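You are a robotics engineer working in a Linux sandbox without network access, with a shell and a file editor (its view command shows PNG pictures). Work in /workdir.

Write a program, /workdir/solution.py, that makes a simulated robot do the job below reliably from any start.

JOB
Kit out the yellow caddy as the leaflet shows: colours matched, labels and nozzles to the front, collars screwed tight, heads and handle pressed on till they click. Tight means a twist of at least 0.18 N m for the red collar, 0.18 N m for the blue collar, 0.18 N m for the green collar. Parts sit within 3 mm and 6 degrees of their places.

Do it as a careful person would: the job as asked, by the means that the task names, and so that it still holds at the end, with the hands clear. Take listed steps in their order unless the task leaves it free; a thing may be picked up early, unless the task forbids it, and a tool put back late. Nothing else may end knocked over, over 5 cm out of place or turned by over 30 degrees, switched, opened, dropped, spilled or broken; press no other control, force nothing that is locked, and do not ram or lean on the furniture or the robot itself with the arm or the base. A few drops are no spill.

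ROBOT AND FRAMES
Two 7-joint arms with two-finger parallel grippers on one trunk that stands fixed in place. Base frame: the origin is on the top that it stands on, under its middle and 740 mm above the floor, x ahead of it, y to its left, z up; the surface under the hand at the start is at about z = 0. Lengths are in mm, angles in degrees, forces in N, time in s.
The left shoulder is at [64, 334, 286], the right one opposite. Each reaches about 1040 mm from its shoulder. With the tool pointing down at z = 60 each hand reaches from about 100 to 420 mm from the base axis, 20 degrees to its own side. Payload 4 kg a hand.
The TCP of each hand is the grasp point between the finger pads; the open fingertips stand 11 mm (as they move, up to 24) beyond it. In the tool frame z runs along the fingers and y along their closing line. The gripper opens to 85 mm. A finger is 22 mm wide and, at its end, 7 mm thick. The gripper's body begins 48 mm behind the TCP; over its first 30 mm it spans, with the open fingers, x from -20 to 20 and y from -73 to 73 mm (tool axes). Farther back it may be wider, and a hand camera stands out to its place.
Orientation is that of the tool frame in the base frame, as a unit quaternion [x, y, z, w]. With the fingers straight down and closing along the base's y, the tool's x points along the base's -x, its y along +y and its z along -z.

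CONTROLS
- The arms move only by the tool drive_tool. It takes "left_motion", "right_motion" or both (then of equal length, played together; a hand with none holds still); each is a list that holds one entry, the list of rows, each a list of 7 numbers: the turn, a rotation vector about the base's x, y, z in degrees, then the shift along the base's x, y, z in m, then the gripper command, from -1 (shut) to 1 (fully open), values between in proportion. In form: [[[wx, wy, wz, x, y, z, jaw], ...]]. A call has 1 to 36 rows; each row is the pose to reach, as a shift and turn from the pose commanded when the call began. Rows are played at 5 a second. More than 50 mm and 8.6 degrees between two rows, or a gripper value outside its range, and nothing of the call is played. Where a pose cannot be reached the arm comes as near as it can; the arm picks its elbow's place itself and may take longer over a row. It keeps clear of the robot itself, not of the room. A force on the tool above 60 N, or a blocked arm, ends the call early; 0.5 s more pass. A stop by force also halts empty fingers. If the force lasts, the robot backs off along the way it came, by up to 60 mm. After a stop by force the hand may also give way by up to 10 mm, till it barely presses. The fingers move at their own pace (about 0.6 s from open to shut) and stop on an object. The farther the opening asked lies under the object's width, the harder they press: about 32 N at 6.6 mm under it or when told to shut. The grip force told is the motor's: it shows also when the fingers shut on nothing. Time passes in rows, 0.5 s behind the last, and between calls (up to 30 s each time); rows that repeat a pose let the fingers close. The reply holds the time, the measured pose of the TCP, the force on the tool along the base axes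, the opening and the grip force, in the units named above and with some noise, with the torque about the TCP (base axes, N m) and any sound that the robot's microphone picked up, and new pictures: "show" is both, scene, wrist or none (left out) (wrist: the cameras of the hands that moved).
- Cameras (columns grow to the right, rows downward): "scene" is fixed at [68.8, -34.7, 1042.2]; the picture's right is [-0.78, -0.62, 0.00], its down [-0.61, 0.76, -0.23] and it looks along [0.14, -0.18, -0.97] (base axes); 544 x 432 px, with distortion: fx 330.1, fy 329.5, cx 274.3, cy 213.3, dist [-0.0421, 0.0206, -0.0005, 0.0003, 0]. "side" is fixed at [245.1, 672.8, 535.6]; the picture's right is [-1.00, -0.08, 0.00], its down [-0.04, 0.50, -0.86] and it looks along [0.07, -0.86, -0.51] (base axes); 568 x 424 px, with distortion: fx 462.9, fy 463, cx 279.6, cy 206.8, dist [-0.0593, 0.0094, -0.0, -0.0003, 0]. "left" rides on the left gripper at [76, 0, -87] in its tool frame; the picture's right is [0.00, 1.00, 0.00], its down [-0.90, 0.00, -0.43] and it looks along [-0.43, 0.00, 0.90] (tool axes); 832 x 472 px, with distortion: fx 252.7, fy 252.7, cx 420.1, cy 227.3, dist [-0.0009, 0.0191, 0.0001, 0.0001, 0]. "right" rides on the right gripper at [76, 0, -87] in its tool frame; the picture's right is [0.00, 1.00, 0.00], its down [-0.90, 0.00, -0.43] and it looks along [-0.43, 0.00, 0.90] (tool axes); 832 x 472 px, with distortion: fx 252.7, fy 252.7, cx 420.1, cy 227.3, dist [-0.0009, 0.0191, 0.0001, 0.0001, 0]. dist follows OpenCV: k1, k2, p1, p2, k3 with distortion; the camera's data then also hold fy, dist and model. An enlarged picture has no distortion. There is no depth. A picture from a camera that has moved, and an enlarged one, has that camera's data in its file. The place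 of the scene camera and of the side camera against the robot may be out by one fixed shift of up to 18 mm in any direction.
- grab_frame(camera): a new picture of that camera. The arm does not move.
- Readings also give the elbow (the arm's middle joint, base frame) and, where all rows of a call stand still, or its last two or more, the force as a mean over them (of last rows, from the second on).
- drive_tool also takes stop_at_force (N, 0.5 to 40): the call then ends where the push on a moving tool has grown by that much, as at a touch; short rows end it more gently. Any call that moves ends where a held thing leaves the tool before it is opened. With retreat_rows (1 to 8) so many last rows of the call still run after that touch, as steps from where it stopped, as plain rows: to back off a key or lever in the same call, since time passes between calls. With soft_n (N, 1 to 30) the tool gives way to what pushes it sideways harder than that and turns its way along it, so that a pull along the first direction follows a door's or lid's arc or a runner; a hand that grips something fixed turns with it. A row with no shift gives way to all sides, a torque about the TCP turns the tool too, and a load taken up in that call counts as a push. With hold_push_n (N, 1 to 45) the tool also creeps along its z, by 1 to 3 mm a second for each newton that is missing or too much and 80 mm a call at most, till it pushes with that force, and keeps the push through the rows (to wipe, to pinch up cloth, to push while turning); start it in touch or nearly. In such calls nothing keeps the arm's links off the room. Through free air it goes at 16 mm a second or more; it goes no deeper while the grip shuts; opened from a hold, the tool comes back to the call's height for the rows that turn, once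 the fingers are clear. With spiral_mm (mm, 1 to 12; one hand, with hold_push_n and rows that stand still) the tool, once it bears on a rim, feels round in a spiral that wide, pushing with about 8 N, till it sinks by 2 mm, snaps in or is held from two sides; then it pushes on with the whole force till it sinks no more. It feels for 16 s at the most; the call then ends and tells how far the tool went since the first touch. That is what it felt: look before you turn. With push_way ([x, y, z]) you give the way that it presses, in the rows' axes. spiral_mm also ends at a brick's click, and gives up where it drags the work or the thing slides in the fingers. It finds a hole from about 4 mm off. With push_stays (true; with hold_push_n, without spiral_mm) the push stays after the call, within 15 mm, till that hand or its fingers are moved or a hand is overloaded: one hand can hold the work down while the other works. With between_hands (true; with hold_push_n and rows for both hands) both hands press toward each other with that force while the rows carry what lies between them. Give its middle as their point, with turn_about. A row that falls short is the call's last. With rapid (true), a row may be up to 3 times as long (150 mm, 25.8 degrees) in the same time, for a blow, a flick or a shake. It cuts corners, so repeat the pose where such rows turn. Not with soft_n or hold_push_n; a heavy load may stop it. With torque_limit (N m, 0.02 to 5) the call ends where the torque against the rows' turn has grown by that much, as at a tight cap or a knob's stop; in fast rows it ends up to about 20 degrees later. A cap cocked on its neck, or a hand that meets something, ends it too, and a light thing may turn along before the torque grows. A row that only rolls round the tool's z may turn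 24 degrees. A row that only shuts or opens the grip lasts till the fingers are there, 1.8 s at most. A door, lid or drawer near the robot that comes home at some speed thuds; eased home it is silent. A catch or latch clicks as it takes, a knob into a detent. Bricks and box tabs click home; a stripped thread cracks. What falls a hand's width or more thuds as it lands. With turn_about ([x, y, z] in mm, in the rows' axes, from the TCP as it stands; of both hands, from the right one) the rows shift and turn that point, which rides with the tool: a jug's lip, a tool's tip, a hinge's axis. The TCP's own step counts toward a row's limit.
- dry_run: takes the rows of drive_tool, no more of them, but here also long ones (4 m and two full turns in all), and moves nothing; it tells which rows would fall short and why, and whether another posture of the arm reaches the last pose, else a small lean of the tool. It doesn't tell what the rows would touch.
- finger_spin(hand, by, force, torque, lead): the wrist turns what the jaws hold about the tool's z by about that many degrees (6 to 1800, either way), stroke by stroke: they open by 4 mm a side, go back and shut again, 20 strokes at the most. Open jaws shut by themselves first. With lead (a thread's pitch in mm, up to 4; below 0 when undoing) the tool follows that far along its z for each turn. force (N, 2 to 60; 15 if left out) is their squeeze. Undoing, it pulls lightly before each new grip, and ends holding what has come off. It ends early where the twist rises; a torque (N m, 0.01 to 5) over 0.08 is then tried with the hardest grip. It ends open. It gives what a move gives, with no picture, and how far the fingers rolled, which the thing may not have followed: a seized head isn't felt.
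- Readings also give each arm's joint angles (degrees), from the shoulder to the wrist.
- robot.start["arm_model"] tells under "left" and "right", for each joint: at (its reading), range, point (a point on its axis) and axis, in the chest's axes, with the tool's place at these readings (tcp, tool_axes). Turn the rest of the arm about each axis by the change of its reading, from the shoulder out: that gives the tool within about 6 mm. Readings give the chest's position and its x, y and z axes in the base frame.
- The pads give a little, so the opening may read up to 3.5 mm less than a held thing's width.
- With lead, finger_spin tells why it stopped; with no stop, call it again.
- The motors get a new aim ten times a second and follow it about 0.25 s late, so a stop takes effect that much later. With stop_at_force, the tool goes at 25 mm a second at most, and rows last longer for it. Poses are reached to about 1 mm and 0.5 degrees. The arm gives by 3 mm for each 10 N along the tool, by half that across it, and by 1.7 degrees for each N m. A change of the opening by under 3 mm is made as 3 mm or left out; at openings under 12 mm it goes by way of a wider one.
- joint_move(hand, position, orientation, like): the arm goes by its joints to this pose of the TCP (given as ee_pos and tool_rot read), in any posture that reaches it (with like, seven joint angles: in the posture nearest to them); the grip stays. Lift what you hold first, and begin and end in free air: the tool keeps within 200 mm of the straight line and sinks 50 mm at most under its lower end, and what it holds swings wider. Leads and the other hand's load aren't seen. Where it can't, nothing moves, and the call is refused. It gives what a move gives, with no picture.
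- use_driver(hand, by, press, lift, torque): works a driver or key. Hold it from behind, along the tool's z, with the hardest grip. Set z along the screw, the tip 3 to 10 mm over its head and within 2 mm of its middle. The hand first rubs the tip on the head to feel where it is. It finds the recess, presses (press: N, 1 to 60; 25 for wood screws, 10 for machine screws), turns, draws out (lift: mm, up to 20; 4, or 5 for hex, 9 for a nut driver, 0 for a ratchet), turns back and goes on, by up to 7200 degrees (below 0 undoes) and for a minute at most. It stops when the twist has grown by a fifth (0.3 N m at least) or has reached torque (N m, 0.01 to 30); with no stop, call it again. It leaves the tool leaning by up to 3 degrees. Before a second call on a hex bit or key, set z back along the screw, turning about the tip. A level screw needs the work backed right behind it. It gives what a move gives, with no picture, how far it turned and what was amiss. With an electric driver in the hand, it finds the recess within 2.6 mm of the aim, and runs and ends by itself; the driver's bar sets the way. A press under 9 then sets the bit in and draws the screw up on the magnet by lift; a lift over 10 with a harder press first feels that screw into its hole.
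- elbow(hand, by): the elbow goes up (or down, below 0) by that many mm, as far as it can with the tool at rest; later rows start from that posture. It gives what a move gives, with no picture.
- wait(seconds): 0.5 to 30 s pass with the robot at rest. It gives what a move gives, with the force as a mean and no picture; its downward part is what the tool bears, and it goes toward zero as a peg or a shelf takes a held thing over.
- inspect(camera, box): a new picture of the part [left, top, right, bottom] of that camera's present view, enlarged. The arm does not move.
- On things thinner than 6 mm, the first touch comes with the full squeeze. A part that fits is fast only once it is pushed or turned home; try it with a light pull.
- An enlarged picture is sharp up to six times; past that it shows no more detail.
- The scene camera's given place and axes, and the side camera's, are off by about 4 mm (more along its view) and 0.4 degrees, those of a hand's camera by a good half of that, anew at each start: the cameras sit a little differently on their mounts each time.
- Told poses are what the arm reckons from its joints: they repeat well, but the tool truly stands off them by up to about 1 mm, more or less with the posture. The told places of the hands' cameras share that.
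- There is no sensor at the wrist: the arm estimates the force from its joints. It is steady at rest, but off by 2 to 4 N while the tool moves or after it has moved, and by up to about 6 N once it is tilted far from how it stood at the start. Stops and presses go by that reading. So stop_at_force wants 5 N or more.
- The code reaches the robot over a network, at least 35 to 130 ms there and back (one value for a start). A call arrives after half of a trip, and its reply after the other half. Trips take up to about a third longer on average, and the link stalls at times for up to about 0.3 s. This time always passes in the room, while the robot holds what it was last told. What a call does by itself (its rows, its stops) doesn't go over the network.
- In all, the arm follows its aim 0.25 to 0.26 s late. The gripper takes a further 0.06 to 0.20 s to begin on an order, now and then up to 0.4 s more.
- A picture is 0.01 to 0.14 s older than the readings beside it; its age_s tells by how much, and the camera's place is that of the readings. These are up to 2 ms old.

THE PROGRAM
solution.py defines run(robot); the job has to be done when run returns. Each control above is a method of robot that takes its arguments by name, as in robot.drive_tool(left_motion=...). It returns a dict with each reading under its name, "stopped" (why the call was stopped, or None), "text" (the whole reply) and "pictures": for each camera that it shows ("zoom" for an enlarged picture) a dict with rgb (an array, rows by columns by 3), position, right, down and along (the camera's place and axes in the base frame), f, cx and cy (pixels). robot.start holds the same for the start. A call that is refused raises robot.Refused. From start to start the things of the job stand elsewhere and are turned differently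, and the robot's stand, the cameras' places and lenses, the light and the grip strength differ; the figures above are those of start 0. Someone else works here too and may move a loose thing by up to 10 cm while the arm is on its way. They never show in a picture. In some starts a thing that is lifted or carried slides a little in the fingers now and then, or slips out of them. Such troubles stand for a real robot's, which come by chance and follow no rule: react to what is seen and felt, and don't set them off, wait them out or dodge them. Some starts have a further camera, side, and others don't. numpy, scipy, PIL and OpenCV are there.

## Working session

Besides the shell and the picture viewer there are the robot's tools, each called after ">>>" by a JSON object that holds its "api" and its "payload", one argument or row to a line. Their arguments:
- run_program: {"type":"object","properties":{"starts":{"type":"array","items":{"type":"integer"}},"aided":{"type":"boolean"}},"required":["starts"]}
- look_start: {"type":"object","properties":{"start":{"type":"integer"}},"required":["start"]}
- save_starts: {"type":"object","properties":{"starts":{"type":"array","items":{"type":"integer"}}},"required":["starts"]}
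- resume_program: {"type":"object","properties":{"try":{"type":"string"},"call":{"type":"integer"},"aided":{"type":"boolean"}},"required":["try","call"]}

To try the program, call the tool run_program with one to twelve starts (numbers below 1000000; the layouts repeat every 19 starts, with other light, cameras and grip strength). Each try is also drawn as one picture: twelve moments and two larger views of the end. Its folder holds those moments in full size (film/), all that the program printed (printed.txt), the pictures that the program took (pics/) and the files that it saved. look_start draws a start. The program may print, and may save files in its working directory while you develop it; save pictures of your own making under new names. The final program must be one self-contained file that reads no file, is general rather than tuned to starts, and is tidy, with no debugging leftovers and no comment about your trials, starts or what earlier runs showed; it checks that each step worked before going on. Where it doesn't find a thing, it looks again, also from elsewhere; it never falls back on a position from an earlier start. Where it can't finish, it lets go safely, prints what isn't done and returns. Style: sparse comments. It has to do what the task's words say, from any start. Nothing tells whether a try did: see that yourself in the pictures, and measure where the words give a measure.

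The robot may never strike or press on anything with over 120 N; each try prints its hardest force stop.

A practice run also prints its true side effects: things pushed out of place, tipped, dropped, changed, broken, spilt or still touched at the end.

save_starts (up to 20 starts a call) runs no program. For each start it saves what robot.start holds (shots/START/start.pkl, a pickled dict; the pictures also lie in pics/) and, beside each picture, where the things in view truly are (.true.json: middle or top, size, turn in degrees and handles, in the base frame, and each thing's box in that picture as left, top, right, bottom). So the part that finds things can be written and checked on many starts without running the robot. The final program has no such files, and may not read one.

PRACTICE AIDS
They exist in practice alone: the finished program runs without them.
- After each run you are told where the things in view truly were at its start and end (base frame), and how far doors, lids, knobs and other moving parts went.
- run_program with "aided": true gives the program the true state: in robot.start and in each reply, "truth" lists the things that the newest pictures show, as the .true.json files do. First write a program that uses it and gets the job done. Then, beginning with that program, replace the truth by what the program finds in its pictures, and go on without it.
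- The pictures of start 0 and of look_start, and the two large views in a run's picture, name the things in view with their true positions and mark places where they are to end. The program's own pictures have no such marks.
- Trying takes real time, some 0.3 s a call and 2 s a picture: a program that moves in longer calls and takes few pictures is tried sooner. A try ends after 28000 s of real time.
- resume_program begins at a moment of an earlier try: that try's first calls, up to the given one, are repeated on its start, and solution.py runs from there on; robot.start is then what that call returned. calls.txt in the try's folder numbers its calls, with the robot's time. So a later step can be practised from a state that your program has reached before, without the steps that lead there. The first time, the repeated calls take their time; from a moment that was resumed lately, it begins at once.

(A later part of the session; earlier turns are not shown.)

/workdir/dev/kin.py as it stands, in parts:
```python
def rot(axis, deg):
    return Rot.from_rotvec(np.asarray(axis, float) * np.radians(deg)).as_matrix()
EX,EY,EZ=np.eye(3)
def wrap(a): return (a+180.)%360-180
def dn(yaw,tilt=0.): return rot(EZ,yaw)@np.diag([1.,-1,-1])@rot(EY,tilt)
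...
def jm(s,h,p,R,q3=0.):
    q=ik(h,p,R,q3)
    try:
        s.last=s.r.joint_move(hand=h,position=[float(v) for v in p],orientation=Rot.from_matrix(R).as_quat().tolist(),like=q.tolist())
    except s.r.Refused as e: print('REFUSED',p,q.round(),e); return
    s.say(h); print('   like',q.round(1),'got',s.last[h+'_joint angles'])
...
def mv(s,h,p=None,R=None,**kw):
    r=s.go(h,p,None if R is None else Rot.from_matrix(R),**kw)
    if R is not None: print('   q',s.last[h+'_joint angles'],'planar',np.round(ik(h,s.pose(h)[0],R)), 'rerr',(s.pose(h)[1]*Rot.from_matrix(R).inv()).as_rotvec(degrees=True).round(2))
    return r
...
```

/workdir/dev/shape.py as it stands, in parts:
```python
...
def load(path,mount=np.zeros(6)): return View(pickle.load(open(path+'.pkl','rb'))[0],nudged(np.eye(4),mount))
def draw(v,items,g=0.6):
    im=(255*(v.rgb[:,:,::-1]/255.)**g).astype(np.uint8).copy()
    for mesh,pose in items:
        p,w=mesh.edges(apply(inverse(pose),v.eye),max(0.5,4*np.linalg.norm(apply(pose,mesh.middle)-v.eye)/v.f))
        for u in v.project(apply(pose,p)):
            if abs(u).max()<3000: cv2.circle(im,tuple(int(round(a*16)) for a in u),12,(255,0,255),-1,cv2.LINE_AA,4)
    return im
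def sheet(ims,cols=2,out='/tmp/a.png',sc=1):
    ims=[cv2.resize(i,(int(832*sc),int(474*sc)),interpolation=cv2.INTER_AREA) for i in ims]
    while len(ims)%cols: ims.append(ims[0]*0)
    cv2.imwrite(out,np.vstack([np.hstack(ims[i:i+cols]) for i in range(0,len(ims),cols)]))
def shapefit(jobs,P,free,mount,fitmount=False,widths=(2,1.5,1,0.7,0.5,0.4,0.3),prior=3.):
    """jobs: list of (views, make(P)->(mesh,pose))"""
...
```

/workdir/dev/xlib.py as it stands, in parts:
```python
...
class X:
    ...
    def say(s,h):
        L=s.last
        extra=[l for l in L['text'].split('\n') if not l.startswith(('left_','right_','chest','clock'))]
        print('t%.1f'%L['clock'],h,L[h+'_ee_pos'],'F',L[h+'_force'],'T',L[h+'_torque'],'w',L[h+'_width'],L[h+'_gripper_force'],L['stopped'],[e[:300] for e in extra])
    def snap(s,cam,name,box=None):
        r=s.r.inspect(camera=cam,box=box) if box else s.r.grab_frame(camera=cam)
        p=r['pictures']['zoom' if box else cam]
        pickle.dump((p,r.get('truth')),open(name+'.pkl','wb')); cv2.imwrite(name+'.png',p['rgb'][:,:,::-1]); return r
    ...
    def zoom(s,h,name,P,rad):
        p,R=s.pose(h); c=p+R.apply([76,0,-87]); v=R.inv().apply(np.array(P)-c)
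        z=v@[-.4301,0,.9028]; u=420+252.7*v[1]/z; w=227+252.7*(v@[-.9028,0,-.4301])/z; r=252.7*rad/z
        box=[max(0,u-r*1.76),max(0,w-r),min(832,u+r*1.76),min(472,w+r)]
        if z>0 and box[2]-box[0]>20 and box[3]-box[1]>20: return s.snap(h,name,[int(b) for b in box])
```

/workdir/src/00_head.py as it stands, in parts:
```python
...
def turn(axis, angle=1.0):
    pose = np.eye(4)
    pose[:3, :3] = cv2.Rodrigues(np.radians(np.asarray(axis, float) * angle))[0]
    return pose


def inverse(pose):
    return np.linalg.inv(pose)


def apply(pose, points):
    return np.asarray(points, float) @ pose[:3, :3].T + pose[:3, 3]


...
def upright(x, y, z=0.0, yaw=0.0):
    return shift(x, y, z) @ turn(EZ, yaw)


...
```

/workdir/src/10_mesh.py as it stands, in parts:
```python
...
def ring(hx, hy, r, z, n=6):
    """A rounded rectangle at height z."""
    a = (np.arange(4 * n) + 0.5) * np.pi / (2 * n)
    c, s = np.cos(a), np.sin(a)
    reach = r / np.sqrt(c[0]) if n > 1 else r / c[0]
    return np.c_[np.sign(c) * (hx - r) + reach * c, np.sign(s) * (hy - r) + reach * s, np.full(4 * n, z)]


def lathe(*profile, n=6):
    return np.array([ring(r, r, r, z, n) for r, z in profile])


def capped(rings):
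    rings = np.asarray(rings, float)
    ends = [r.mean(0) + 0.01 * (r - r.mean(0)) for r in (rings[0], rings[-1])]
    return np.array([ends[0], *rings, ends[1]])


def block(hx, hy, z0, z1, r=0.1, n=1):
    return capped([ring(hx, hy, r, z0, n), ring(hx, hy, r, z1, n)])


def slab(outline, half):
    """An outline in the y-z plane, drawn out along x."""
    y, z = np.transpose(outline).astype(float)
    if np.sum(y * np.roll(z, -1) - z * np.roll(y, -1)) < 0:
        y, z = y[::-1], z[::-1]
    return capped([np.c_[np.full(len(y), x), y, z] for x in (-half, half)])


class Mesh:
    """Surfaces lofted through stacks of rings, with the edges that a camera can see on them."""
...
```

View /tmp/a.png

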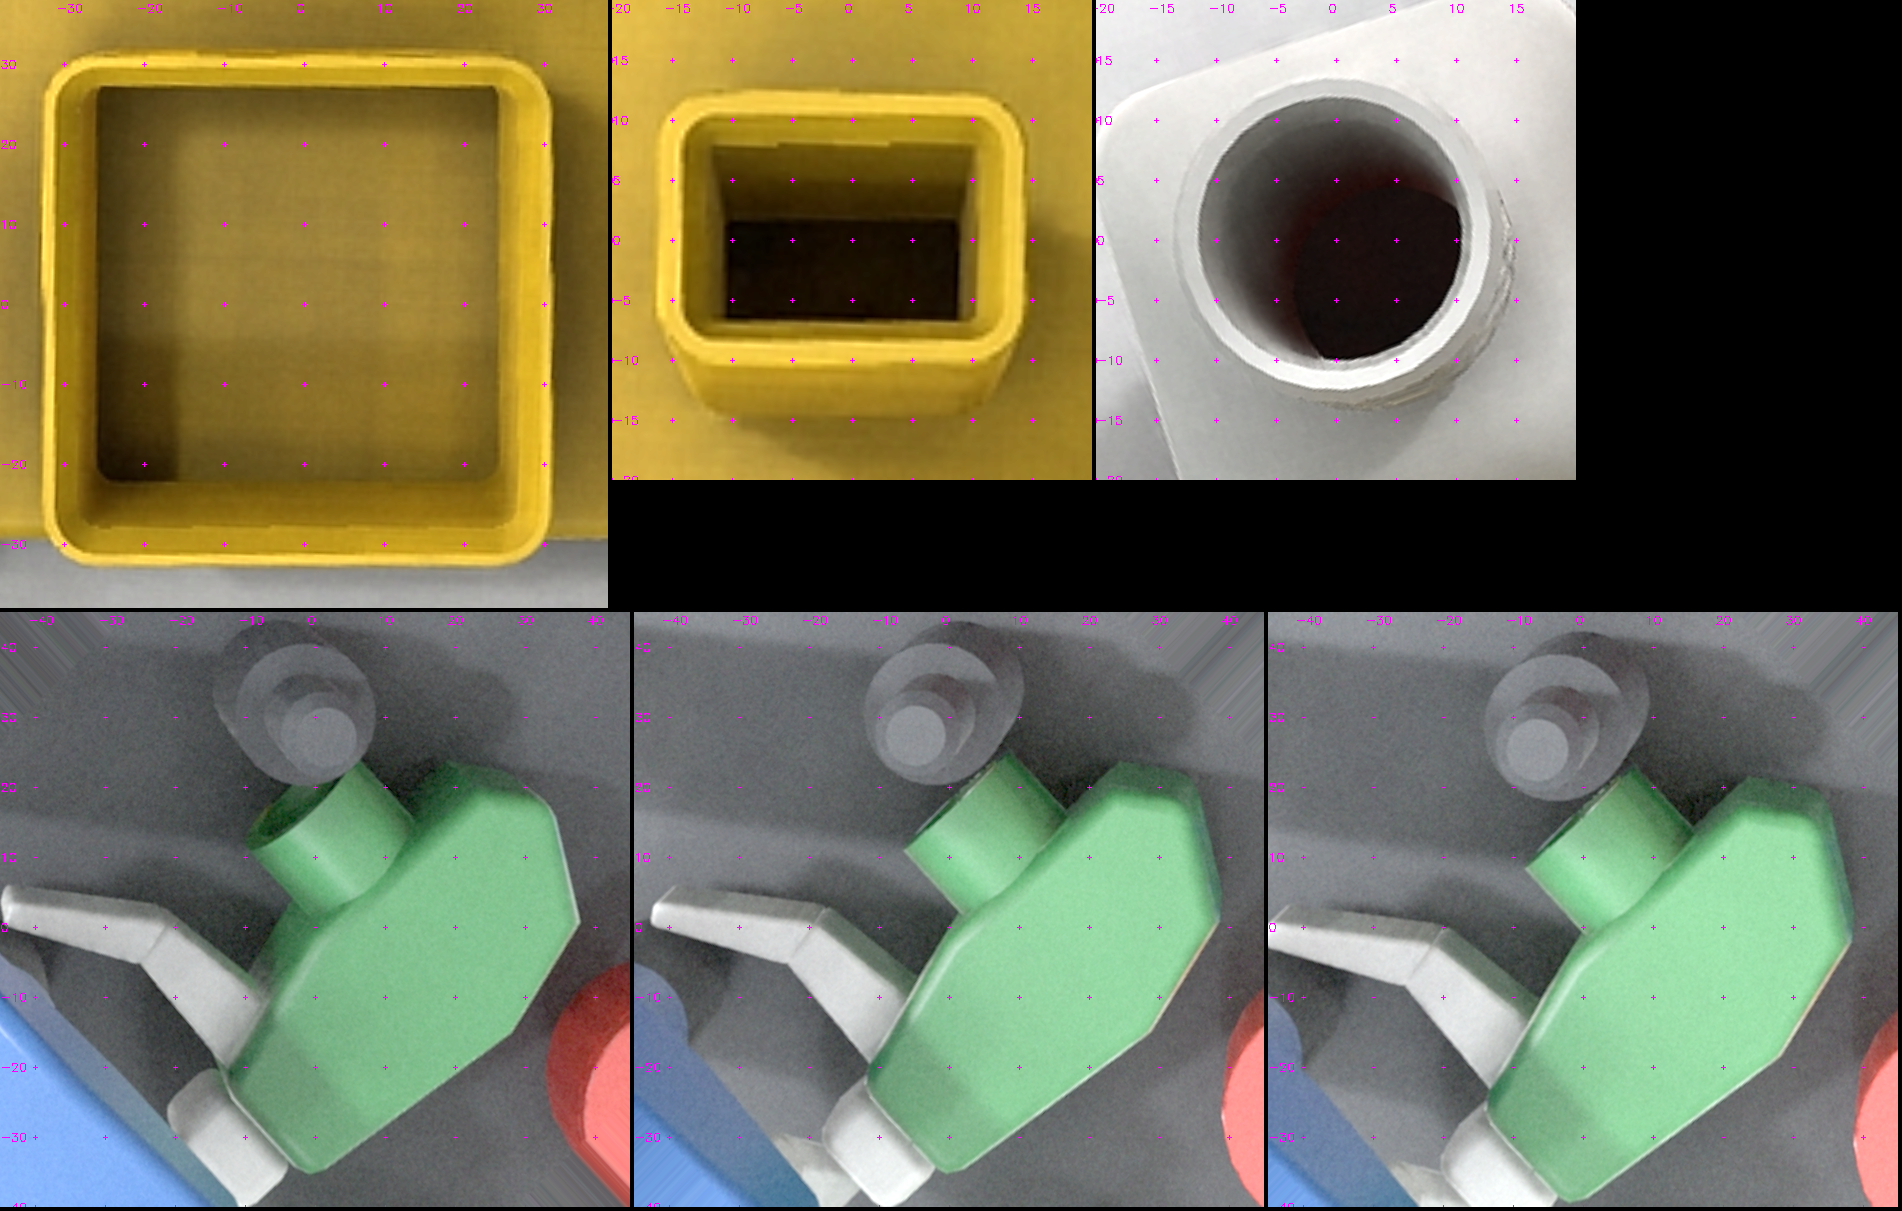

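View /tmp/b.png

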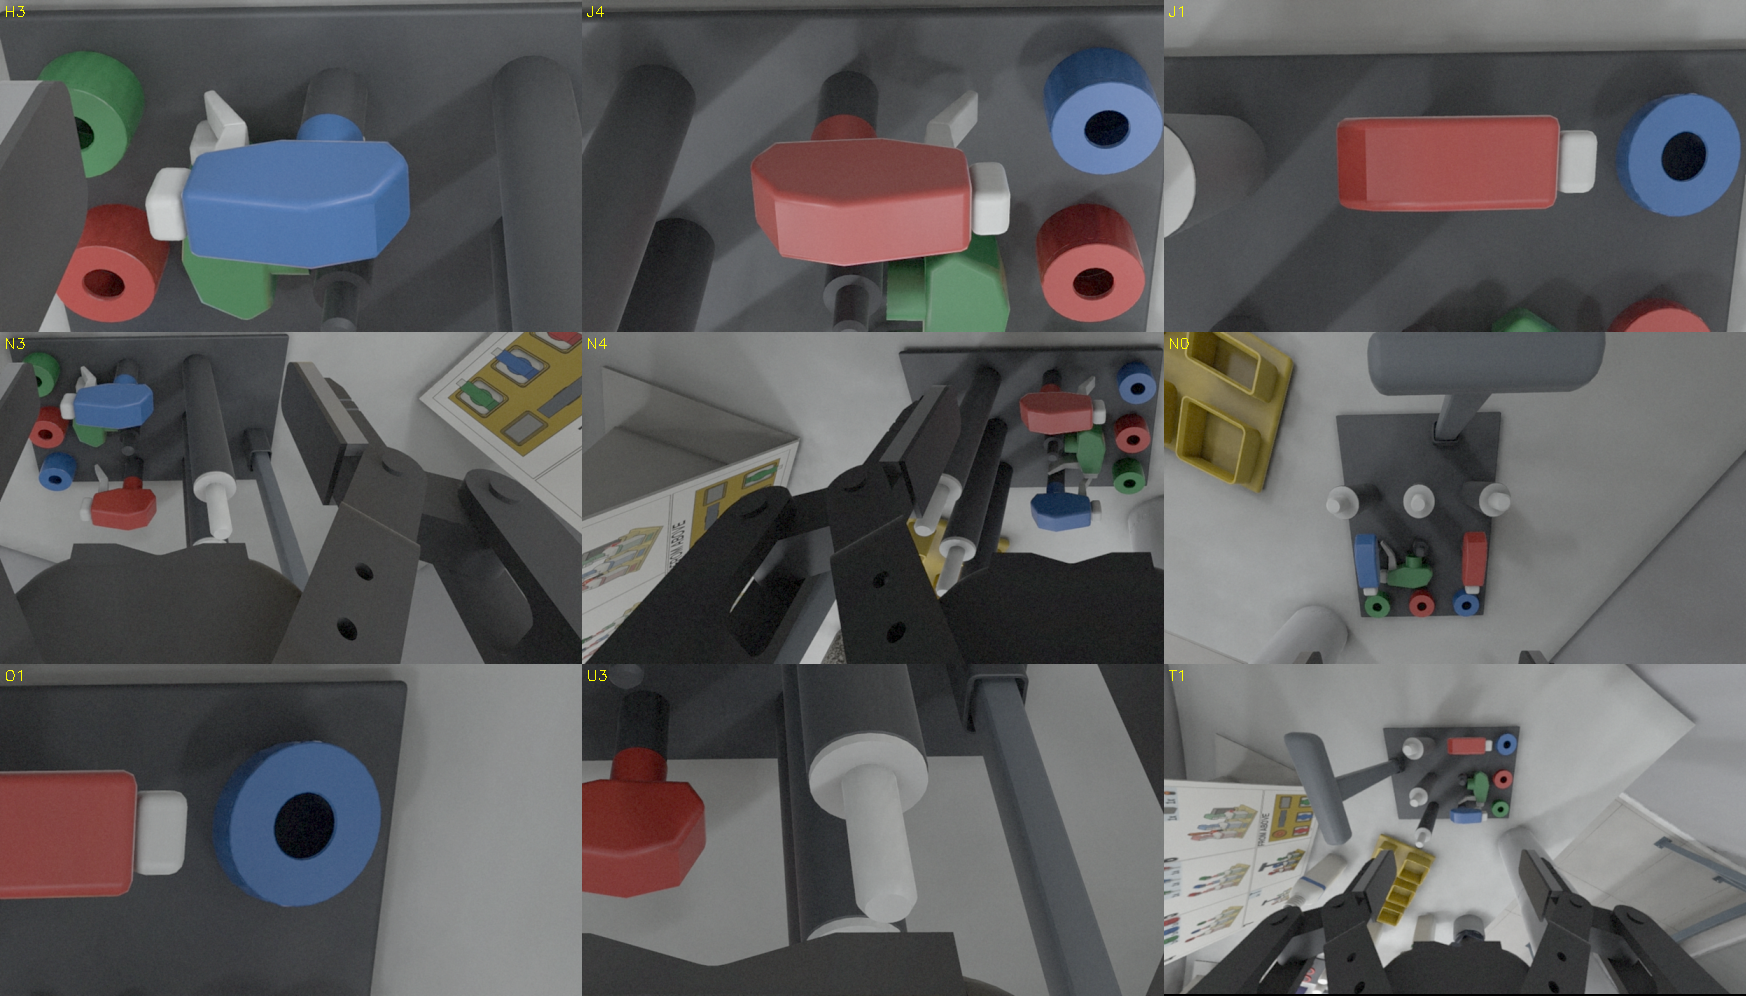

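```bash
cd /workdir; cat > dev/f3.py <<'E'
exec(open('/workdir/dev/shape.py').read())
import os
D='/workdir/runs/005_start0/'; D3='/workdir/runs/003_start0/'
L=lambda n,r=range(5):[load(D+f'{n}{i}') for i in r if os.path.exists(D+f'{n}{i}.pkl')]
def tray(P):
    g=type('G',(),P)
    S=[block(g.W,g.D,0,8,1.5,1)[1:]]
    for k in(-1,0,1):
        S+=[capped(lathe((g.sr,8),(g.sr,g.sz-.01),(g.fr,g.sz),(g.fr,g.sz+2),(g.tr,g.sz+2),(g.tr,g.top-1),(g.tr-1,g.top)))[1:]+[k*g.px,g.sy,0]]
    S+=[capped(lathe((g.r1,8),(g.r1,g.z1),(g.r2,g.z1),(g.r2,g.z2)))[1:]+[0,g.gy,0]]
    return Mesh(*S,lines=[0]),upright(g.X,g.Y,0,g.A)
c=apply(upright(389,-364,0,-59),[-30,-107,0])
T=dict(X=c[0],Y=c[1],A=-59,W=88,D=131,sr=12,sz=137,fr=13,tr=5,top=167,px=64,sy=44,r1=10,z1=36,r2=4.3,z2=48,gy=-22)
VT=L('T',[0,1,2])+L('N',[0])+L('U',[0,1,2,3])+L('K',[0,1,2])+[load(D3+n) for n in('T0','T3','T4')]
T,m=shapefit([(VT,tray)],T,list(T),np.zeros(6),True,(3,2,2,1.5,1,.7,.5,.4))
def head(P,k):
    g=type('G',(),P)
    S=[slab([(P['y%d'%i],P['z%d'%i]) for i in range(7)],g.hw),lathe((g.si,8),(g.si,0),(g.sr,0),(g.sr,14)),slab([(g.ny,g.n0),(g.ny,g.n1),(-35,g.n1),(-35,g.n0)],g.nw),slab([(P['a%d'%i],P['b%d'%i]) for i in range(6)],g.tw)]
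    pose=upright(P['X'+k],P['Y'+k],P['Z'+k],P['A'+k])@(turn(EY,P['S']) if k=='g' else turn(EX,P['T'+k]))
    return Mesh(*S),pose
H=dict(hw=11.7,si=7,sr=10,ny=-46,n0=20,n1=36,nw=8,tw=5)
for i,(y,z) in enumerate([(19.8,14),(26,23.4),(18.3,37.4),(0.4,42.5),(-35.5,37.4),(-35.5,19.4),(-10,14)]): H['y%d'%i],H['z%d'%i]=y,z
for i,(y,z) in enumerate([(-23,16.3),(-25.6,-1.3),(-41,-20),(-44.4,-17.8),(-34.7,.3),(-35,19)]): H['a%d'%i],H['b%d'%i]=y,z
TP=tray(T)[1]
for k,x in(('b',-64),('r',64)):
    p=apply(TP,[x,T['gy'],0]); H.update({'X'+k:p[0],'Y'+k:p[1],'Z'+k:36.5,'A'+k:-59,'T'+k:3})
p=apply(upright(233,-398,20,-104),[-.5,15.6,0]); H.update(Xg=p[0],Yg=p[1],Zg=20,Ag=-104+43.4-90,S=90)
VH,VJ,VK=L('H')+[load(D3+'T2')],L('J'),L('K',[0,1,2])
H,_=shapefit([(VH,lambda P:head(P,'b')),(VJ,lambda P:head(P,'r')),(VK,lambda P:head(P,'g'))],H,[k for k in H if k not in('S','Zg','z0','z6','si')],m)
for k in 'br': print(apply(inverse(TP),[H['X'+k],H['Y'+k],H['Z'+k]]))
def collar(P):
    g=type('G',(),P); return Mesh(lathe((g.r,0),(g.r,g.h),(g.ri,g.h),(g.ri,g.h-2)),lines=[0]),upright(g.X,g.Y,8)
O=dict(r=18,h=21,ri=6.5,X=225,Y=-501); VO=L('O')
O,_=shapefit([(VO,collar)],O,list(O),m)
def pum(P):
    g=type('G',(),P); return Mesh(block(g.a,g.b,0,g.h,g.r,2)),upright(g.X,g.Y,0,g.A)
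Q=dict(a=27.5,b=13,h=75,r=3,X=342,Y=180,A=169); VP=L('P')
Q,_=shapefit([(VP,pum)],Q,list(Q),[ 0.25,-0.29,1.3,0.1,0.19,0.12])
def handle(P):
    g=type('G',(),P); bar=capped([ring(g.bw-e,g.bh-e,g.br-e,x,3) for x,e in((-g.bl,3),(-g.bl+3,0),(g.bl-3,0),(g.bl,3))])[...,[2,0,1]]+[0,0,g.bz]
    return Mesh(block(g.a,g.b,0,g.bz-g.bh,1,1),bar),upright(g.X,g.Y,8,g.A)
N=dict(a=11,b=7,bw=10,bh=9,br=6,bl=50,bz=225,X=389,Y=-364.4,A=-59); VN=L('N',[0,1,2])+L('T',[0,1,2])
N,_=shapefit([(VN,handle)],N,list(N),m); print(apply(inverse(TP),[N['X'],N['Y'],8]))
sheet([draw(VT[3],[tray(T),handle(N)]),draw(VT[-3],[tray(T)]),draw(VT[-1],[tray(T)]),draw(VH[3],[head(H,'b')]),draw(VK[0],[head(H,'g'),tray(T)]),draw(VJ[-1],[head(H,'r'),collar(O)]),draw(VP[0],[pum(Q)]),draw(VN[1],[handle(N)]),draw(VN[2],[handle(N)])],3,sc=0.75)
E
time python3 dev/f3.py
```

```text
score [[0.73 0.66 0.62 0.76 0.68 0.85 0.81 0.72 0.85 0.82 0.78 0.63 0.79 0.63]
 [0.45 0.51 0.52 0.4  1.26 0.92 0.86 0.88 0.74 0.65 0.63 0.49 0.76 0.94]] mount [ 0.2   0.19 -0.36 -0.05 -0.05  0.15]
{'X': 280.42, 'Y': -393.47, 'A': -59.29, 'W': 94.77, 'D': 129.63, 'sr': 13.36, 'sz': 138.7, 'fr': 13.1, 'tr': 5.98, 'top': 167.57, 'px': 64.07, 'sy': 44.96, 'r1': 10.0, 'z1': 35.17, 'r2': 5.83, 'z2': 51.17, 'gy': -20.05}
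score [[0.62 0.65 0.55 0.75 0.64 0.78 0.61 0.55 0.71 0.64 0.74 0.56 0.54 0.44]
 [1.02 0.99 1.11 0.8  0.93 0.67 1.01 1.16 0.84 0.99 0.75 0.97 1.05 1.17]] mount [ 0.2   0.19 -0.36 -0.05 -0.05  0.15]
{'hw': 11.32, 'sr': 10.41, 'ny': -46.1, 'n0': 23.92, 'n1': 37.44, 'nw': 7.56, 'tw': 5.5, 'y0': 19.6, 'y1': 26.27, 'z1': 22.21, 'y2': 18.04, 'z2': 37.36, 'y3': 0.22, 'z3': 42.48, 'y4': -34.67, 'z4': 38.97, 'y5': -34.65, 'z5': 22.21, 'y6': -11.31, 'a0': -23.31, 'b0': 16.03, 'a1': -26.15, 'b1': -0.39, 'a2': -41.68, 'b2': -18.62, 'a3': -44.12, 'b3': -15.9, 'a4': -33.01, 'b4': 1.81, 'a5': -33.26, 'b5': 21.71, 'Xb': 230.67, 'Yb': -348.61, 'Zb': 35.34, 'Ab': -59.38, 'Tb': 3.74, 'Xr': 295.89, 'Yr': -458.54, 'Zr': 35.3, 'Ar': -59.3, 'Tr': 3.66, 'Xg': 248.21, 'Yg': -401.51, 'Ag': -152.49}
[-63.98 -19.85  35.34]
[ 63.84 -19.93  35.3 ]
score [[0.63 0.79 0.8  0.71 0.7 ]
 [1.29 0.99 1.02 1.04 1.2 ]] mount [ 0.2   0.19 -0.36 -0.05 -0.05  0.15]
{'r': 17.64, 'h': 21.73, 'ri': 6.99, 'X': 224.45, 'Y': -500.95}
score [[0.76 0.77 0.44]
 [0.86 0.77 0.84]] mount [ 0.25 -0.29  1.3   0.1   0.19  0.12]
{'a': 27.34, 'b': 12.69, 'h': 72.16, 'r': 4.04, 'X': 341.83, 'Y': 179.73, 'A': 168.62}
score [[0.67 0.68 0.72 0.74 0.47 0.71]
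 [0.46 0.36 0.35 0.36 0.61 0.4 ]] mount [ 0.2   0.19 -0.36 -0.05 -0.05  0.15]
{'a': 10.43, 'b': 5.48, 'bw': 9.63, 'bh': 10.96, 'br': 7.05, 'bl': 48.64, 'bz': 223.71, 'X': 388.74, 'Y': -364.11, 'A': -59.27}
[ 30.08 108.12   8.  ]
real	0m4.697s
user	0m5.931s
sys	0m0.441s
```

View /tmp/a.png

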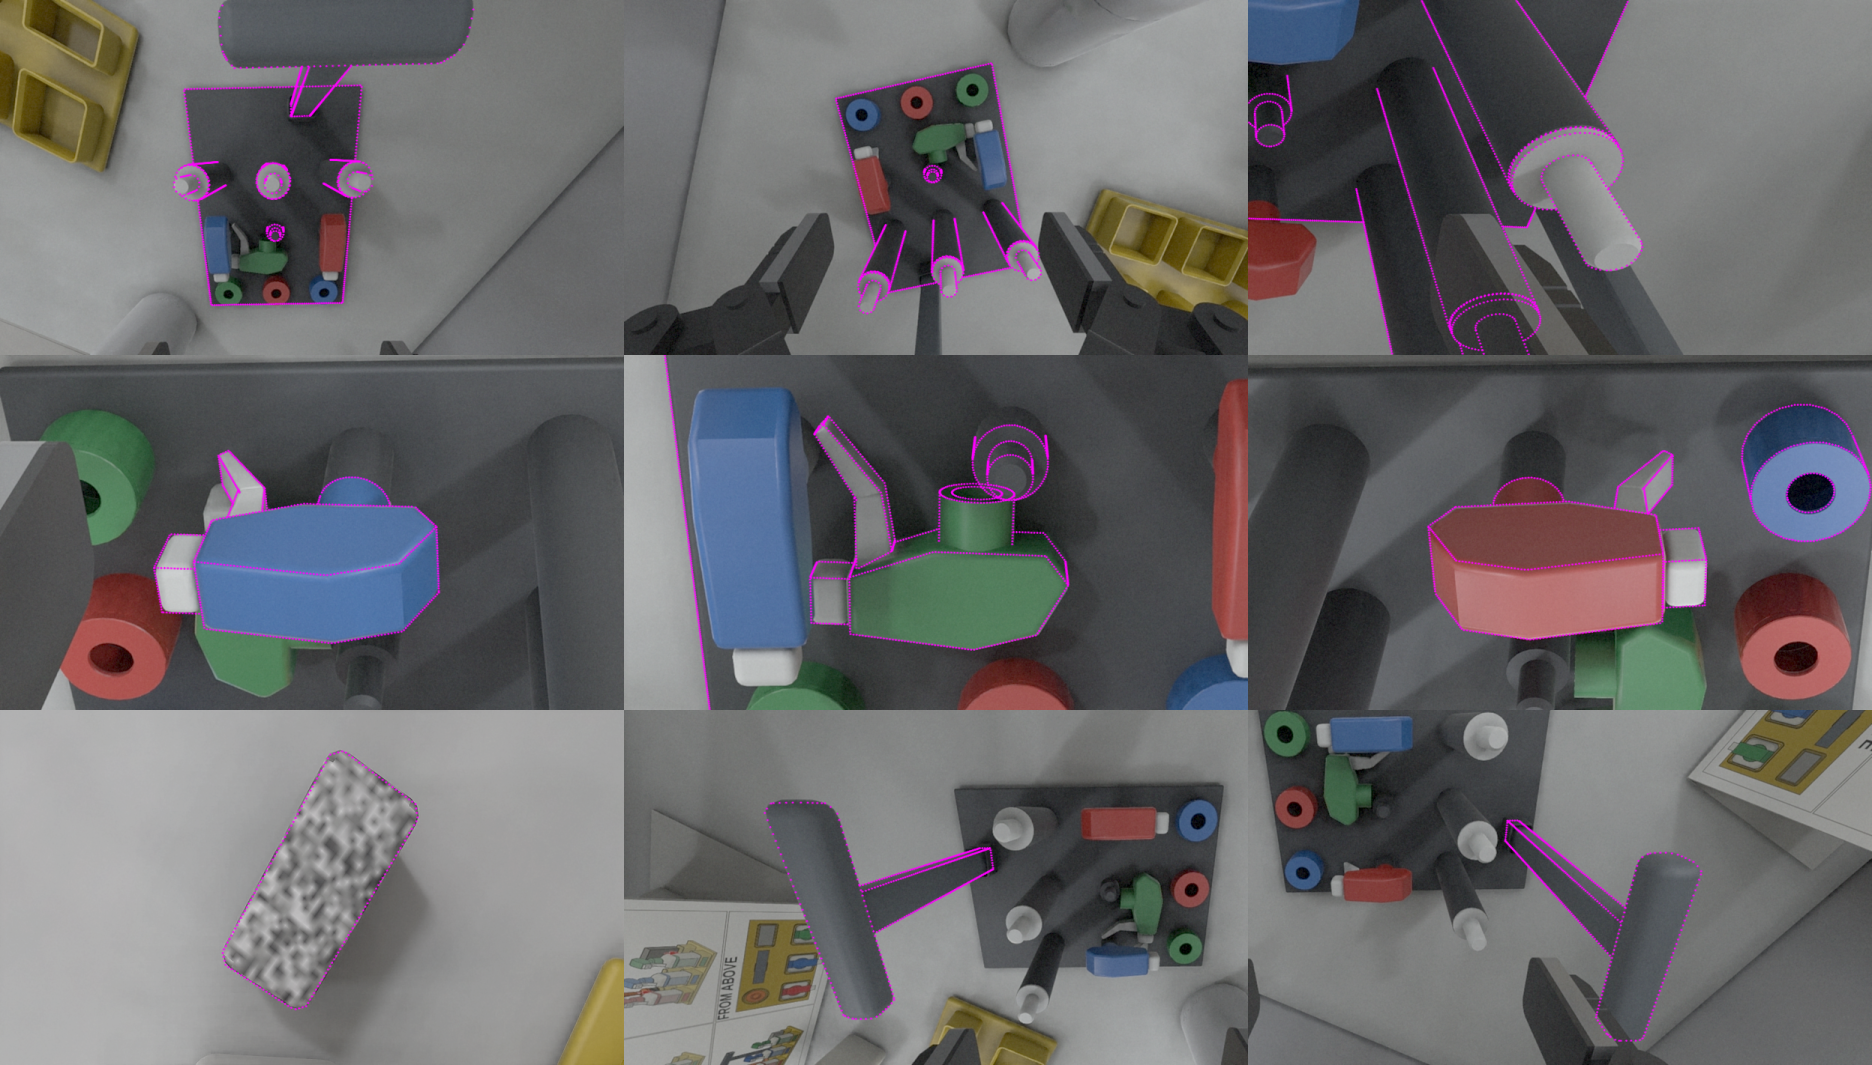

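```bash
cd /workdir
cat > dev/e2.py <<'E'
def T(x,name):
    return [t for t in x.last.get('truth',[]) if name in t['name']]
def tr(x,*names):
    r=x.r.grab_frame(camera='side')
    for t in r['truth']:
        if any(n in t['name'] for n in names): print('    TRUE',t['name'],t['centre'],t['yaw'],t['tilt'],t['foot_top_z'])
    return r['truth']
def frame(t): return lambda p: rot(EZ,t['yaw'])@np.array(p,float)+[*t['centre'][:2],0]
def run(robot):
    x=X(robot); tt=robot.start['truth']; g=lambda n:[t for t in tt if n in t['name']]
    cad=g('cleaning')[0]; C=frame(cad); h='left'
    for c,px,y in(('red',-92,60),('blue',0,-90),('green',92,-110)):
        b=g(c+'-banded')[0]; B=frame(b)
        x.jm(h,B([0,0,230]),dn(y)); x.mv(h,B([0,0,146]),dn(y),w=50); x.mv(h,hold=3); x.mv(h,w=0); print('truth' in x.last, len(x.last.get('truth',[])))
        x.mv(h,B([0,0,320])); x.snap(h,c+'held'); tr(x,c+'-banded')
        y2=y+wrap(cad['yaw']-b['yaw'])
        x.mv(h,C([px,-37,320]),dn(y2)); x.mv(h,C([px,-37,200]),dn(y2)); x.mv(h,C([px,-37,195]),dn(y2)); x.snap(h,c+'over'); tr(x,c+'-banded')
        x.mv(h,C([px,-37,150]),step=4,stop_at_force=10); tr(x,c+'-banded','cleaning')
        x.mv(h,w=50); x.mv(h,C([px,-37,260])); tr(x,c+'-banded','cleaning')
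    x.jm(h,[300,400,300],dn(0))
    h='right'
    for t,px in zip(g('tube'),(-92,0,92)):
        B=frame(t); y=-196
        x.jm(h,B([0,0,320]),dn(y+70)); x.mv(h,w=30); x.mv(h,B([0,0,320]),dn(y)); x.mv(h,B([0,0,168]),dn(y)); x.mv(h,w=0); x.mv(h,B([0,0,330]),step=20); x.snap(h,'tube%d'%px);x.zoom(h,'tubez%d'%px,B([0,0,240]),70); tr(x,'tube','handle')
        x.mv(h,B([-100,0,330]),dn(y+70)); x.mv(h,C([px,-37,330]),dn(20)); x.mv(h,C([px,-37,312]),dn(20)); x.zoom(h,'tubeo%d'%px,C([px,-37,190]),70)
        x.mv(h,C([px,-37,170]),step=5,stop_at_force=8); x.mv(h,w=30); x.mv(h,C([px,-37,320])); tr(x,'tube')
E
cat dev/xlib.py dev/kin.py dev/e2.py > solution.py; sed -i 's/if not l.startswith((.left_.,.right_.,.chest.,.clock.))/if not l.startswith(("left_","right_","chest","clock")) and "joints allow" not in l/' dev/xlib.py;  cat dev/xlib.py dev/kin.py dev/e2.py > solution.py
```

```text
(no output)
```

>>> {"api": "run_program", "payload": {
  "starts": [10],
  "aided": true
}}

```text
start 10: the program ran to its end; ended at 179 s after 103 calls; force stops 0; side effects: none; picture: runs/006_start10/film.png
truly, at the start (base frame, mm): cleaning caddy middle [321.0, 29.0, 29.0], turned -92.0 degrees; red-banded sprayer bottle middle [321.0, 232.0, 70.0], turned 59.0 degrees; dip tube middle [364.0, -234.0, 88.0], turned -106.0 degrees; blue-banded sprayer bottle middle [415.0, 219.0, 70.0], turned -178.0 degrees; dip tube middle [346.0, -295.0, 88.0], turned -106.0 degrees; green-banded sprayer bottle middle [211.0, 248.0, 70.0], turned 110.0 degrees; dip tube middle [328.0, -357.0, 88.0], turned -106.0 degrees; scrubbing brush middle [406.0, 446.0, 59.0], turned 33.0 degrees; pumice block middle [148.0, 59.0, 38.0], turned -9.0 degrees; red collar middle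 [204.0, -254.0, 19.0], turned -106.0 degrees; red trigger head middle [256.0, -336.0, 46.0], turned -106.0 degrees; blue collar middle [186.0, -316.0, 19.0], turned -106.0 degrees; blue trigger head middle [291.0, -213.0, 46.0], turned -106.0 degrees; green collar middle [221.0, -193.0, 19.0], turned -106.0 degrees; green trigger head middle [273.0, -274.0, 46.0], turned -106.0 degrees; caddy handle middle [398.0, -341.0, 125.0], turned -106.0 degrees
truly, at the end (base frame, mm): cleaning caddy middle [321.0, 29.0, 29.0], turned -92.0 degrees; red-banded sprayer bottle middle [287.0, 122.0, 82.0], turned -92.0 degrees; dip tube middle [288.0, 122.0, 103.0], turned 110.0 degrees; blue-banded sprayer bottle middle [283.0, 31.0, 82.0], turned -93.0 degrees; dip tube middle [284.0, 30.0, 103.0], turned 109.0 degrees; green-banded sprayer bottle middle [281.0, -62.0, 82.0], turned -91.0 degrees; dip tube middle [280.0, -61.0, 103.0], turned 110.0 degrees; scrubbing brush middle [406.0, 446.0, 59.0], turned 33.0 degrees; pumice block middle [148.0, 59.0, 38.0], turned -9.0 degrees; red collar middle [204.0, -255.0, 19.0], turned -106.0 degrees; red trigger head middle [256.0, -336.0, 46.0], turned -106.0 degrees; blue collar middle [186.0, -316.0, 19.0], turned -106.0 degrees; blue trigger head middle [291.0, -213.0, 46.0], turned -106.0 degrees; green collar middle [221.0, -193.0, 19.0], turned -106.0 degrees; green trigger head middle [273.0, -274.0, 46.0], turned -106.0 degrees; caddy handle middle [398.0, -341.0, 125.0], turned -106.0 degrees
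0.2] got [-10.9, -5.1, -4.3, 109.0, -0.4, 75.8, -119.2]
t153.6 right [327.9, -357.2, 319.9] F [-1.6, -2.4, 1.9] T [0.47, -0.17, 0.22] w 30.4 0.0 None []
t156.9 right [328.2, -356.6, 320.3] F [-1.3, -1.7, 0.2] T [0.47, -0.09, 0.16] w 30.4 0.0 None []
   q [-81.9, -9.8, -63.2, 107.2, -9.2, 77.6, -175.2] planar [ -6.  -5.   0. 109.   0.  76. 170.] rerr [ 0.24  0.08 -0.21]
t158.4 right [327.5, -357.0, 167.3] F [-0.9, -0.4, 1.3] T [0.11, -0.2, 0.19] w 30.4 0.0 None []
   q [-127.6, -20.7, -102.2, 127.7, -26.5, 50.9, -153.9] planar [ -6.   7.   0. 129.   0.  44. 170.] rerr [ 0.11 -0.02  0.02]
t159.6 right [327.5, -357.0, 167.5] F [-1.3, -0.7, 1.1] T [0.16, -0.24, 0.15] w 11.9 39.4 None []
t162.0 right [328.2, -357.8, 331.0] F [0.0, -1.8, 0.2] T [0.36, -0.03, 0.04] w 11.9 39.6 None []
    TRUE dip tube [288.0, 122.0, 103.0] 110.0 0 [24.0, 182.0]
    TRUE dip tube [284.0, 30.0, 103.0] 109.0 0 [24.0, 182.0]
    TRUE dip tube [329.0, -358.0, 252.0] -106.0 0 [173.0, 331.0]
    TRUE caddy handle [398.0, -341.0, 125.0] -106.0 0 [8.0, 242.0]
t164.6 right [356.2, -259.9, 329.5] F [-0.9, -1.4, -0.8] T [0.29, -0.15, 0.01] w 11.9 39.6 None []
   q [-89.3, -12.3, -85.5, 101.3, -12.7, 79.8, -119.9] planar [  13.   -0.    0.  103.    0.   78. -139.] rerr [ 0.21 -0.15 -0.1 ]
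t169.0 right [280.5, -61.8, 329.9] F [-0.3, -2.3, 0.8] T [0.44, -0.16, 0.15] w 11.9 39.5 None []
   q [-81.8, -10.9, -119.0, 95.4, -9.6, 79.3, -15.6] planar [ 51.   5.   0.  97.   0.  78. -31.] rerr [ 0.02 -0.11  0.28]
t169.8 right [280.6, -62.4, 311.7] F [0.5, -1.5, 1.1] T [0.22, 0.03, 0.26] w 11.9 39.8 None []
   q [-83.7, -11.4, -120.9, 98.1, -10.1, 76.2, -15.6] planar [ 50.   6.   0.  99.   0.  75. -30.] rerr [ 0.   0.  -0.3]
t176.2 right [281.2, -61.0, 181.9] F [0.2, -1.0, 3.1] T [0.25, 0.05, 0.18] w 11.9 39.6 stopped in row 29 (right hand): the force on the tool changed by as much as was asked; the commanded pose now lies on the row's line, as far along as the tool got ["stopped in row 29 (right hand): the force on the tool changed by as much as was asked; the commanded pose now lies on the row's line, as far along as the tool got"]
t177.3 right [281.2, -61.0, 181.8] F [0.3, -0.9, 2.4] T [0.25, 0.04, 0.18] w 30.4 0.0 None []
t178.7 right [280.5, -62.5, 319.6] F [-1.1, -2.4, 0.9] T [0.41, -0.23, 0.03] w 30.4 0.0 None []
    TRUE dip tube [288.0, 122.0, 103.0] 110.0 0 [24.0, 182.0]
    TRUE dip tube [284.0, 30.0, 103.0] 109.0 0 [24.0, 182.0]
    TRUE dip tube [280.0, -61.0, 103.0] 110.0 0 [24.0, 182.0]
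```

```bash
cd /workdir; grep -v "^   [ql]" runs/006_start10/printed.txt | cut -c1-250 | head -58
```

```text
t12.0 left [321.1, 231.9, 230.0] F [2.7, -2.5, 0.2] T [0.34, 0.37, 0.03] w 85.3 0.0 None []
t13.0 left [320.3, 232.4, 146.1] F [0.4, 0.6, -3.2] T [-0.12, 0.0, 0.09] w 50.5 0.0 None []
t14.3 left [320.2, 232.1, 145.9] F [0.6, 0.3, -3.1] T [-0.11, 0.03, 0.1] w 50.5 0.0 None []
t16.2 left [320.2, 232.1, 145.8] F [0.6, 0.2, -2.9] T [-0.08, 0.05, 0.1] w 27.5 39.7 None []
True 16
t17.6 left [321.5, 232.3, 320.2] F [-0.9, -1.5, -2.1] T [0.21, -0.19, -0.01] w 27.5 39.4 None []
    TRUE red-banded sprayer bottle [322.0, 233.0, 245.0] 59.0 0 [174.0, 315.0]
t22.1 left [287.5, 121.3, 319.9] F [1.1, -0.2, -1.7] T [-0.06, 0.22, 0.01] w 27.5 39.9 None []
t23.3 left [286.6, 123.5, 199.8] F [0.5, -0.4, -0.1] T [-0.08, 0.03, 0.07] w 27.5 39.3 None []
t24.1 left [287.0, 121.5, 194.8] F [0.4, 0.9, 0.5] T [-0.19, 0.0, 0.09] w 27.5 39.6 None []
    TRUE red-banded sprayer bottle [287.0, 121.0, 119.0] -92.0 0 [49.0, 190.0]
t27.5 left [287.6, 121.8, 157.7] F [-0.5, 0.4, 2.3] T [-0.13, -0.05, -0.01] w 27.5 39.7 stopped in row 12 (left hand): the force on the tool changed by as much as was asked; the commanded pose now lies on the row's line, as far along as the tool got 
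    TRUE cleaning caddy [321.0, 29.0, 29.0] -92.0 0 [0.0, 57.0]
    TRUE red-banded sprayer bottle [287.0, 121.0, 82.0] -92.0 0 [12.0, 152.0]
t28.6 left [287.7, 121.8, 157.6] F [-0.3, 0.3, 1.6] T [-0.11, -0.07, -0.01] w 50.5 0.0 None []
t29.8 left [287.3, 122.3, 259.8] F [-0.8, -0.3, -3.4] T [-0.08, -0.12, 0.09] w 50.5 0.1 None []
    TRUE cleaning caddy [321.0, 29.0, 29.0] -92.0 0 [0.0, 57.0]
    TRUE red-banded sprayer bottle [287.0, 121.0, 82.0] -92.0 0 [12.0, 152.0]
t31.9 left [415.2, 219.3, 229.2] F [0.6, -1.3, -0.2] T [0.06, 0.08, 0.06] w 50.5 0.0 None []
t32.8 left [414.8, 218.3, 146.7] F [-0.5, 0.0, -1.2] T [-0.1, 0.03, -0.05] w 50.5 0.0 None []
t34.2 left [414.7, 218.4, 146.9] F [-0.4, -0.2, -1.4] T [-0.09, -0.02, -0.05] w 50.5 0.0 None []
t35.4 left [414.7, 218.4, 146.9] F [-0.4, -0.1, -1.2] T [-0.08, 0.01, -0.05] w 27.5 40.0 None []
True 16
t36.8 left [415.2, 219.4, 320.7] F [1.6, 0.1, -2.4] T [-0.2, 0.08, 0.02] w 27.5 39.5 None []
    TRUE blue-banded sprayer bottle [416.0, 220.0, 244.0] -178.0 0 [174.0, 314.0]
t39.7 left [283.4, 30.1, 318.8] F [-0.3, -0.4, -1.0] T [-0.16, 0.01, 0.08] w 27.5 40.2 None []
t40.9 left [284.1, 30.7, 200.6] F [1.0, -0.5, -1.4] T [-0.01, 0.14, 0.02] w 27.5 40.0 None []
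t41.7 left [284.5, 29.6, 194.9] F [1.1, -1.6, -0.5] T [0.14, 0.06, 0.07] w 27.5 39.5 None []
    TRUE blue-banded sprayer bottle [284.0, 30.0, 118.0] -92.0 0 [48.0, 188.0]
t44.9 left [283.6, 30.6, 158.7] F [0.3, -2.0, 0.8] T [0.25, 0.04, 0.05] w 27.5 39.4 stopped in row 12 (left hand): the force on the tool changed by as much as was asked; the commanded pose now lies on the row's line, as far along as the tool got ["st
    TRUE cleaning caddy [321.0, 29.0, 29.0] -92.0 0 [0.0, 57.0]
    TRUE blue-banded sprayer bottle [283.0, 31.0, 82.0] -93.0 0 [12.0, 152.0]
t46.1 left [283.6, 30.6, 158.7] F [0.6, -2.1, 0.3] T [0.26, 0.03, 0.06] w 50.5 0.0 None []
t47.3 left [284.6, 30.2, 260.2] F [0.9, -1.4, -1.4] T [0.04, 0.11, 0.04] w 50.5 0.1 None []
    TRUE cleaning caddy [321.0, 29.0, 29.0] -92.0 0 [0.0, 57.0]
    TRUE blue-banded sprayer bottle [283.0, 31.0, 82.0] -93.0 0 [12.0, 152.0]
t54.8 left [211.2, 248.1, 230.1] F [1.9, -1.1, -1.3] T [0.09, 0.27, 0.08] w 50.5 0.1 None []
t56.1 left [211.1, 248.1, 145.5] F [-1.0, 1.4, -0.4] T [-0.28, -0.14, 0.04] w 50.5 0.1 None []
t57.5 left [211.2, 248.0, 145.8] F [-0.9, 1.3, -0.6] T [-0.24, -0.13, 0.03] w 50.5 0.0 None []
t58.7 left [211.2, 248.0, 145.8] F [-1.0, 1.4, -0.4] T [-0.27, -0.14, 0.03] w 27.3 40.0 None []
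True 16
t60.1 left [211.2, 247.9, 320.7] F [0.0, 0.6, -2.9] T [-0.21, 0.06, -0.01] w 27.3 39.8 None []
    TRUE green-banded sprayer bottle [211.0, 248.0, 244.0] 110.0 0 [174.0, 315.0]
t64.9 left [281.1, -62.4, 319.2] F [-1.4, 1.1, -1.6] T [-0.35, -0.16, 0.03] w 27.3 39.6 None []
t66.1 left [280.8, -60.7, 200.0] F [0.4, -0.5, -0.1] T [-0.03, 0.09, 0.12] w 27.3 39.9 None []
t66.8 left [281.0, -61.9, 195.1] F [0.7, -0.6, 0.9] T [0.04, 0.12, 0.12] w 27.3 39.9 None []
    TRUE green-banded sprayer bottle [282.0, -61.0, 119.0] -92.0 0 [49.0, 190.0]
t70.1 left [280.5, -61.8, 157.8] F [1.1, 0.4, 1.4] T [-0.16, 0.2, 0.07] w 27.3 39.8 stopped in row 12 (left hand): the force on the tool changed by as much as was asked; the commanded pose now lies on the row's line, as far along as the tool got ["st
    TRUE cleaning caddy [321.0, 29.0, 29.0] -92.0 0 [0.0, 57.0]
    TRUE green-banded sprayer bottle [281.0, -62.0, 82.0] -92.0 0 [12.0, 152.0]
t71.2 left [280.5, -61.9, 157.7] F [1.3, 0.3, 1.1] T [-0.17, 0.18, 0.05] w 49.9 0.2 None []
t72.6 left [280.5, -61.5, 260.6] F [1.4, 0.2, 0.4] T [-0.19, 0.14, -0.04] w 49.9 0.1 None []
    TRUE cleaning caddy [321.0, 29.0, 29.0] -92.0 0 [0.0, 57.0]
    TRUE green-banded sprayer bottle [281.0, -62.0, 82.0] -91.0 0 [12.0, 152.0]
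t80.1 left [300.3, 400.6, 299.7] F [2.3, -0.5, -3.3] T [0.12, 0.19, 0.03] w 49.9 0.1 None []
t82.3 right [363.7, -233.4, 320.3] F [-1.3, -1.7, 0.7] T [0.4, -0.3, 0.25] w 85.3 0.0 None []
t83.5 right [364.2, -234.2, 320.3] F [-1.7, -1.6, 0.7] T [0.33, -0.3, 0.2] w 30.7 0.1 None []
t89.7 right [364.1, -233.9, 319.3] F [-0.8, 0.3, 1.9] T [0.14, -0.08, 0.27] w 30.7 0.1 None []
```

```bash
cd /workdir; sed -n '1,/^def frame/p' dev/e2.py >> dev/kin.py; sed -i "s/L\['stopped'\],\[e\[:300\] for e in extra\]/[e[:400].replace('the force on the tool changed by as much as was asked; the commanded pose now lies on the row','FORCE') for e in extra]/; s/if R is not None: print('   q'/if 0: print('   q'/; s/; print('   like'.*//" dev/xlib.py dev/kin.py
cat > dev/e3.py <<'E'
def run(robot):
    robot.start=robot.wait(seconds=0.5)
    x=X(robot); tt=tr(x); g=lambda n:[t for t in tt if n in t['name']]
    cad=g('cleaning')[0]; C=frame(cad); h='left'
    x.jm('right',[280,-560,380],dn(-50))
    for c,px,tq in(('red',-92,0.25),('blue',0,0.3),('green',92,0.2)):
        b=g(c+' collar')[0]; B=frame(b); y=-16
        x.jm(h,B([0,0,300]),dn(y)); x.mv(h,B([0,0,100]),dn(y),w=50); x.mv(h,B([0,0,34]),dn(y)); x.mv(h,w=0)
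        x.mv(h,B([0,0,230])); tr(x,c+' collar')
        x.mv(h,C([px,-37,230]),dn(y)); x.mv(h,C([px,-37,212]),dn(y)); x.zoom(h,c+'over',C([px,-37,185]),45); tr(x,c+' collar')
        x.mv(h,C([px,-37,160]),step=2,stop_at_force=6); tr(x,c+' collar'); x.zoom(h,c+'on',C([px,-37,150]),45)
        for i in range(2):
            x.last=robot.finger_spin(hand=h,by=1440,force=20,torque=tq,lead=3.0); x.say(h); print({k:v for k,v in x.last.items() if not k.startswith(('left_','right_','chest','truth','text'))},x.last['left_joint angles']); tr(x,c+' collar',c+'-banded','cleaning')
        x.mv(h,w=55); x.mv(h,C([px,-37,230])); x.zoom(h,c+'done',C([px,-37,150]),45); x.mv(h,C([px,-37,300]))
E
cat dev/xlib.py dev/kin.py dev/e3.py > solution.py
```

```text
(no output)
```

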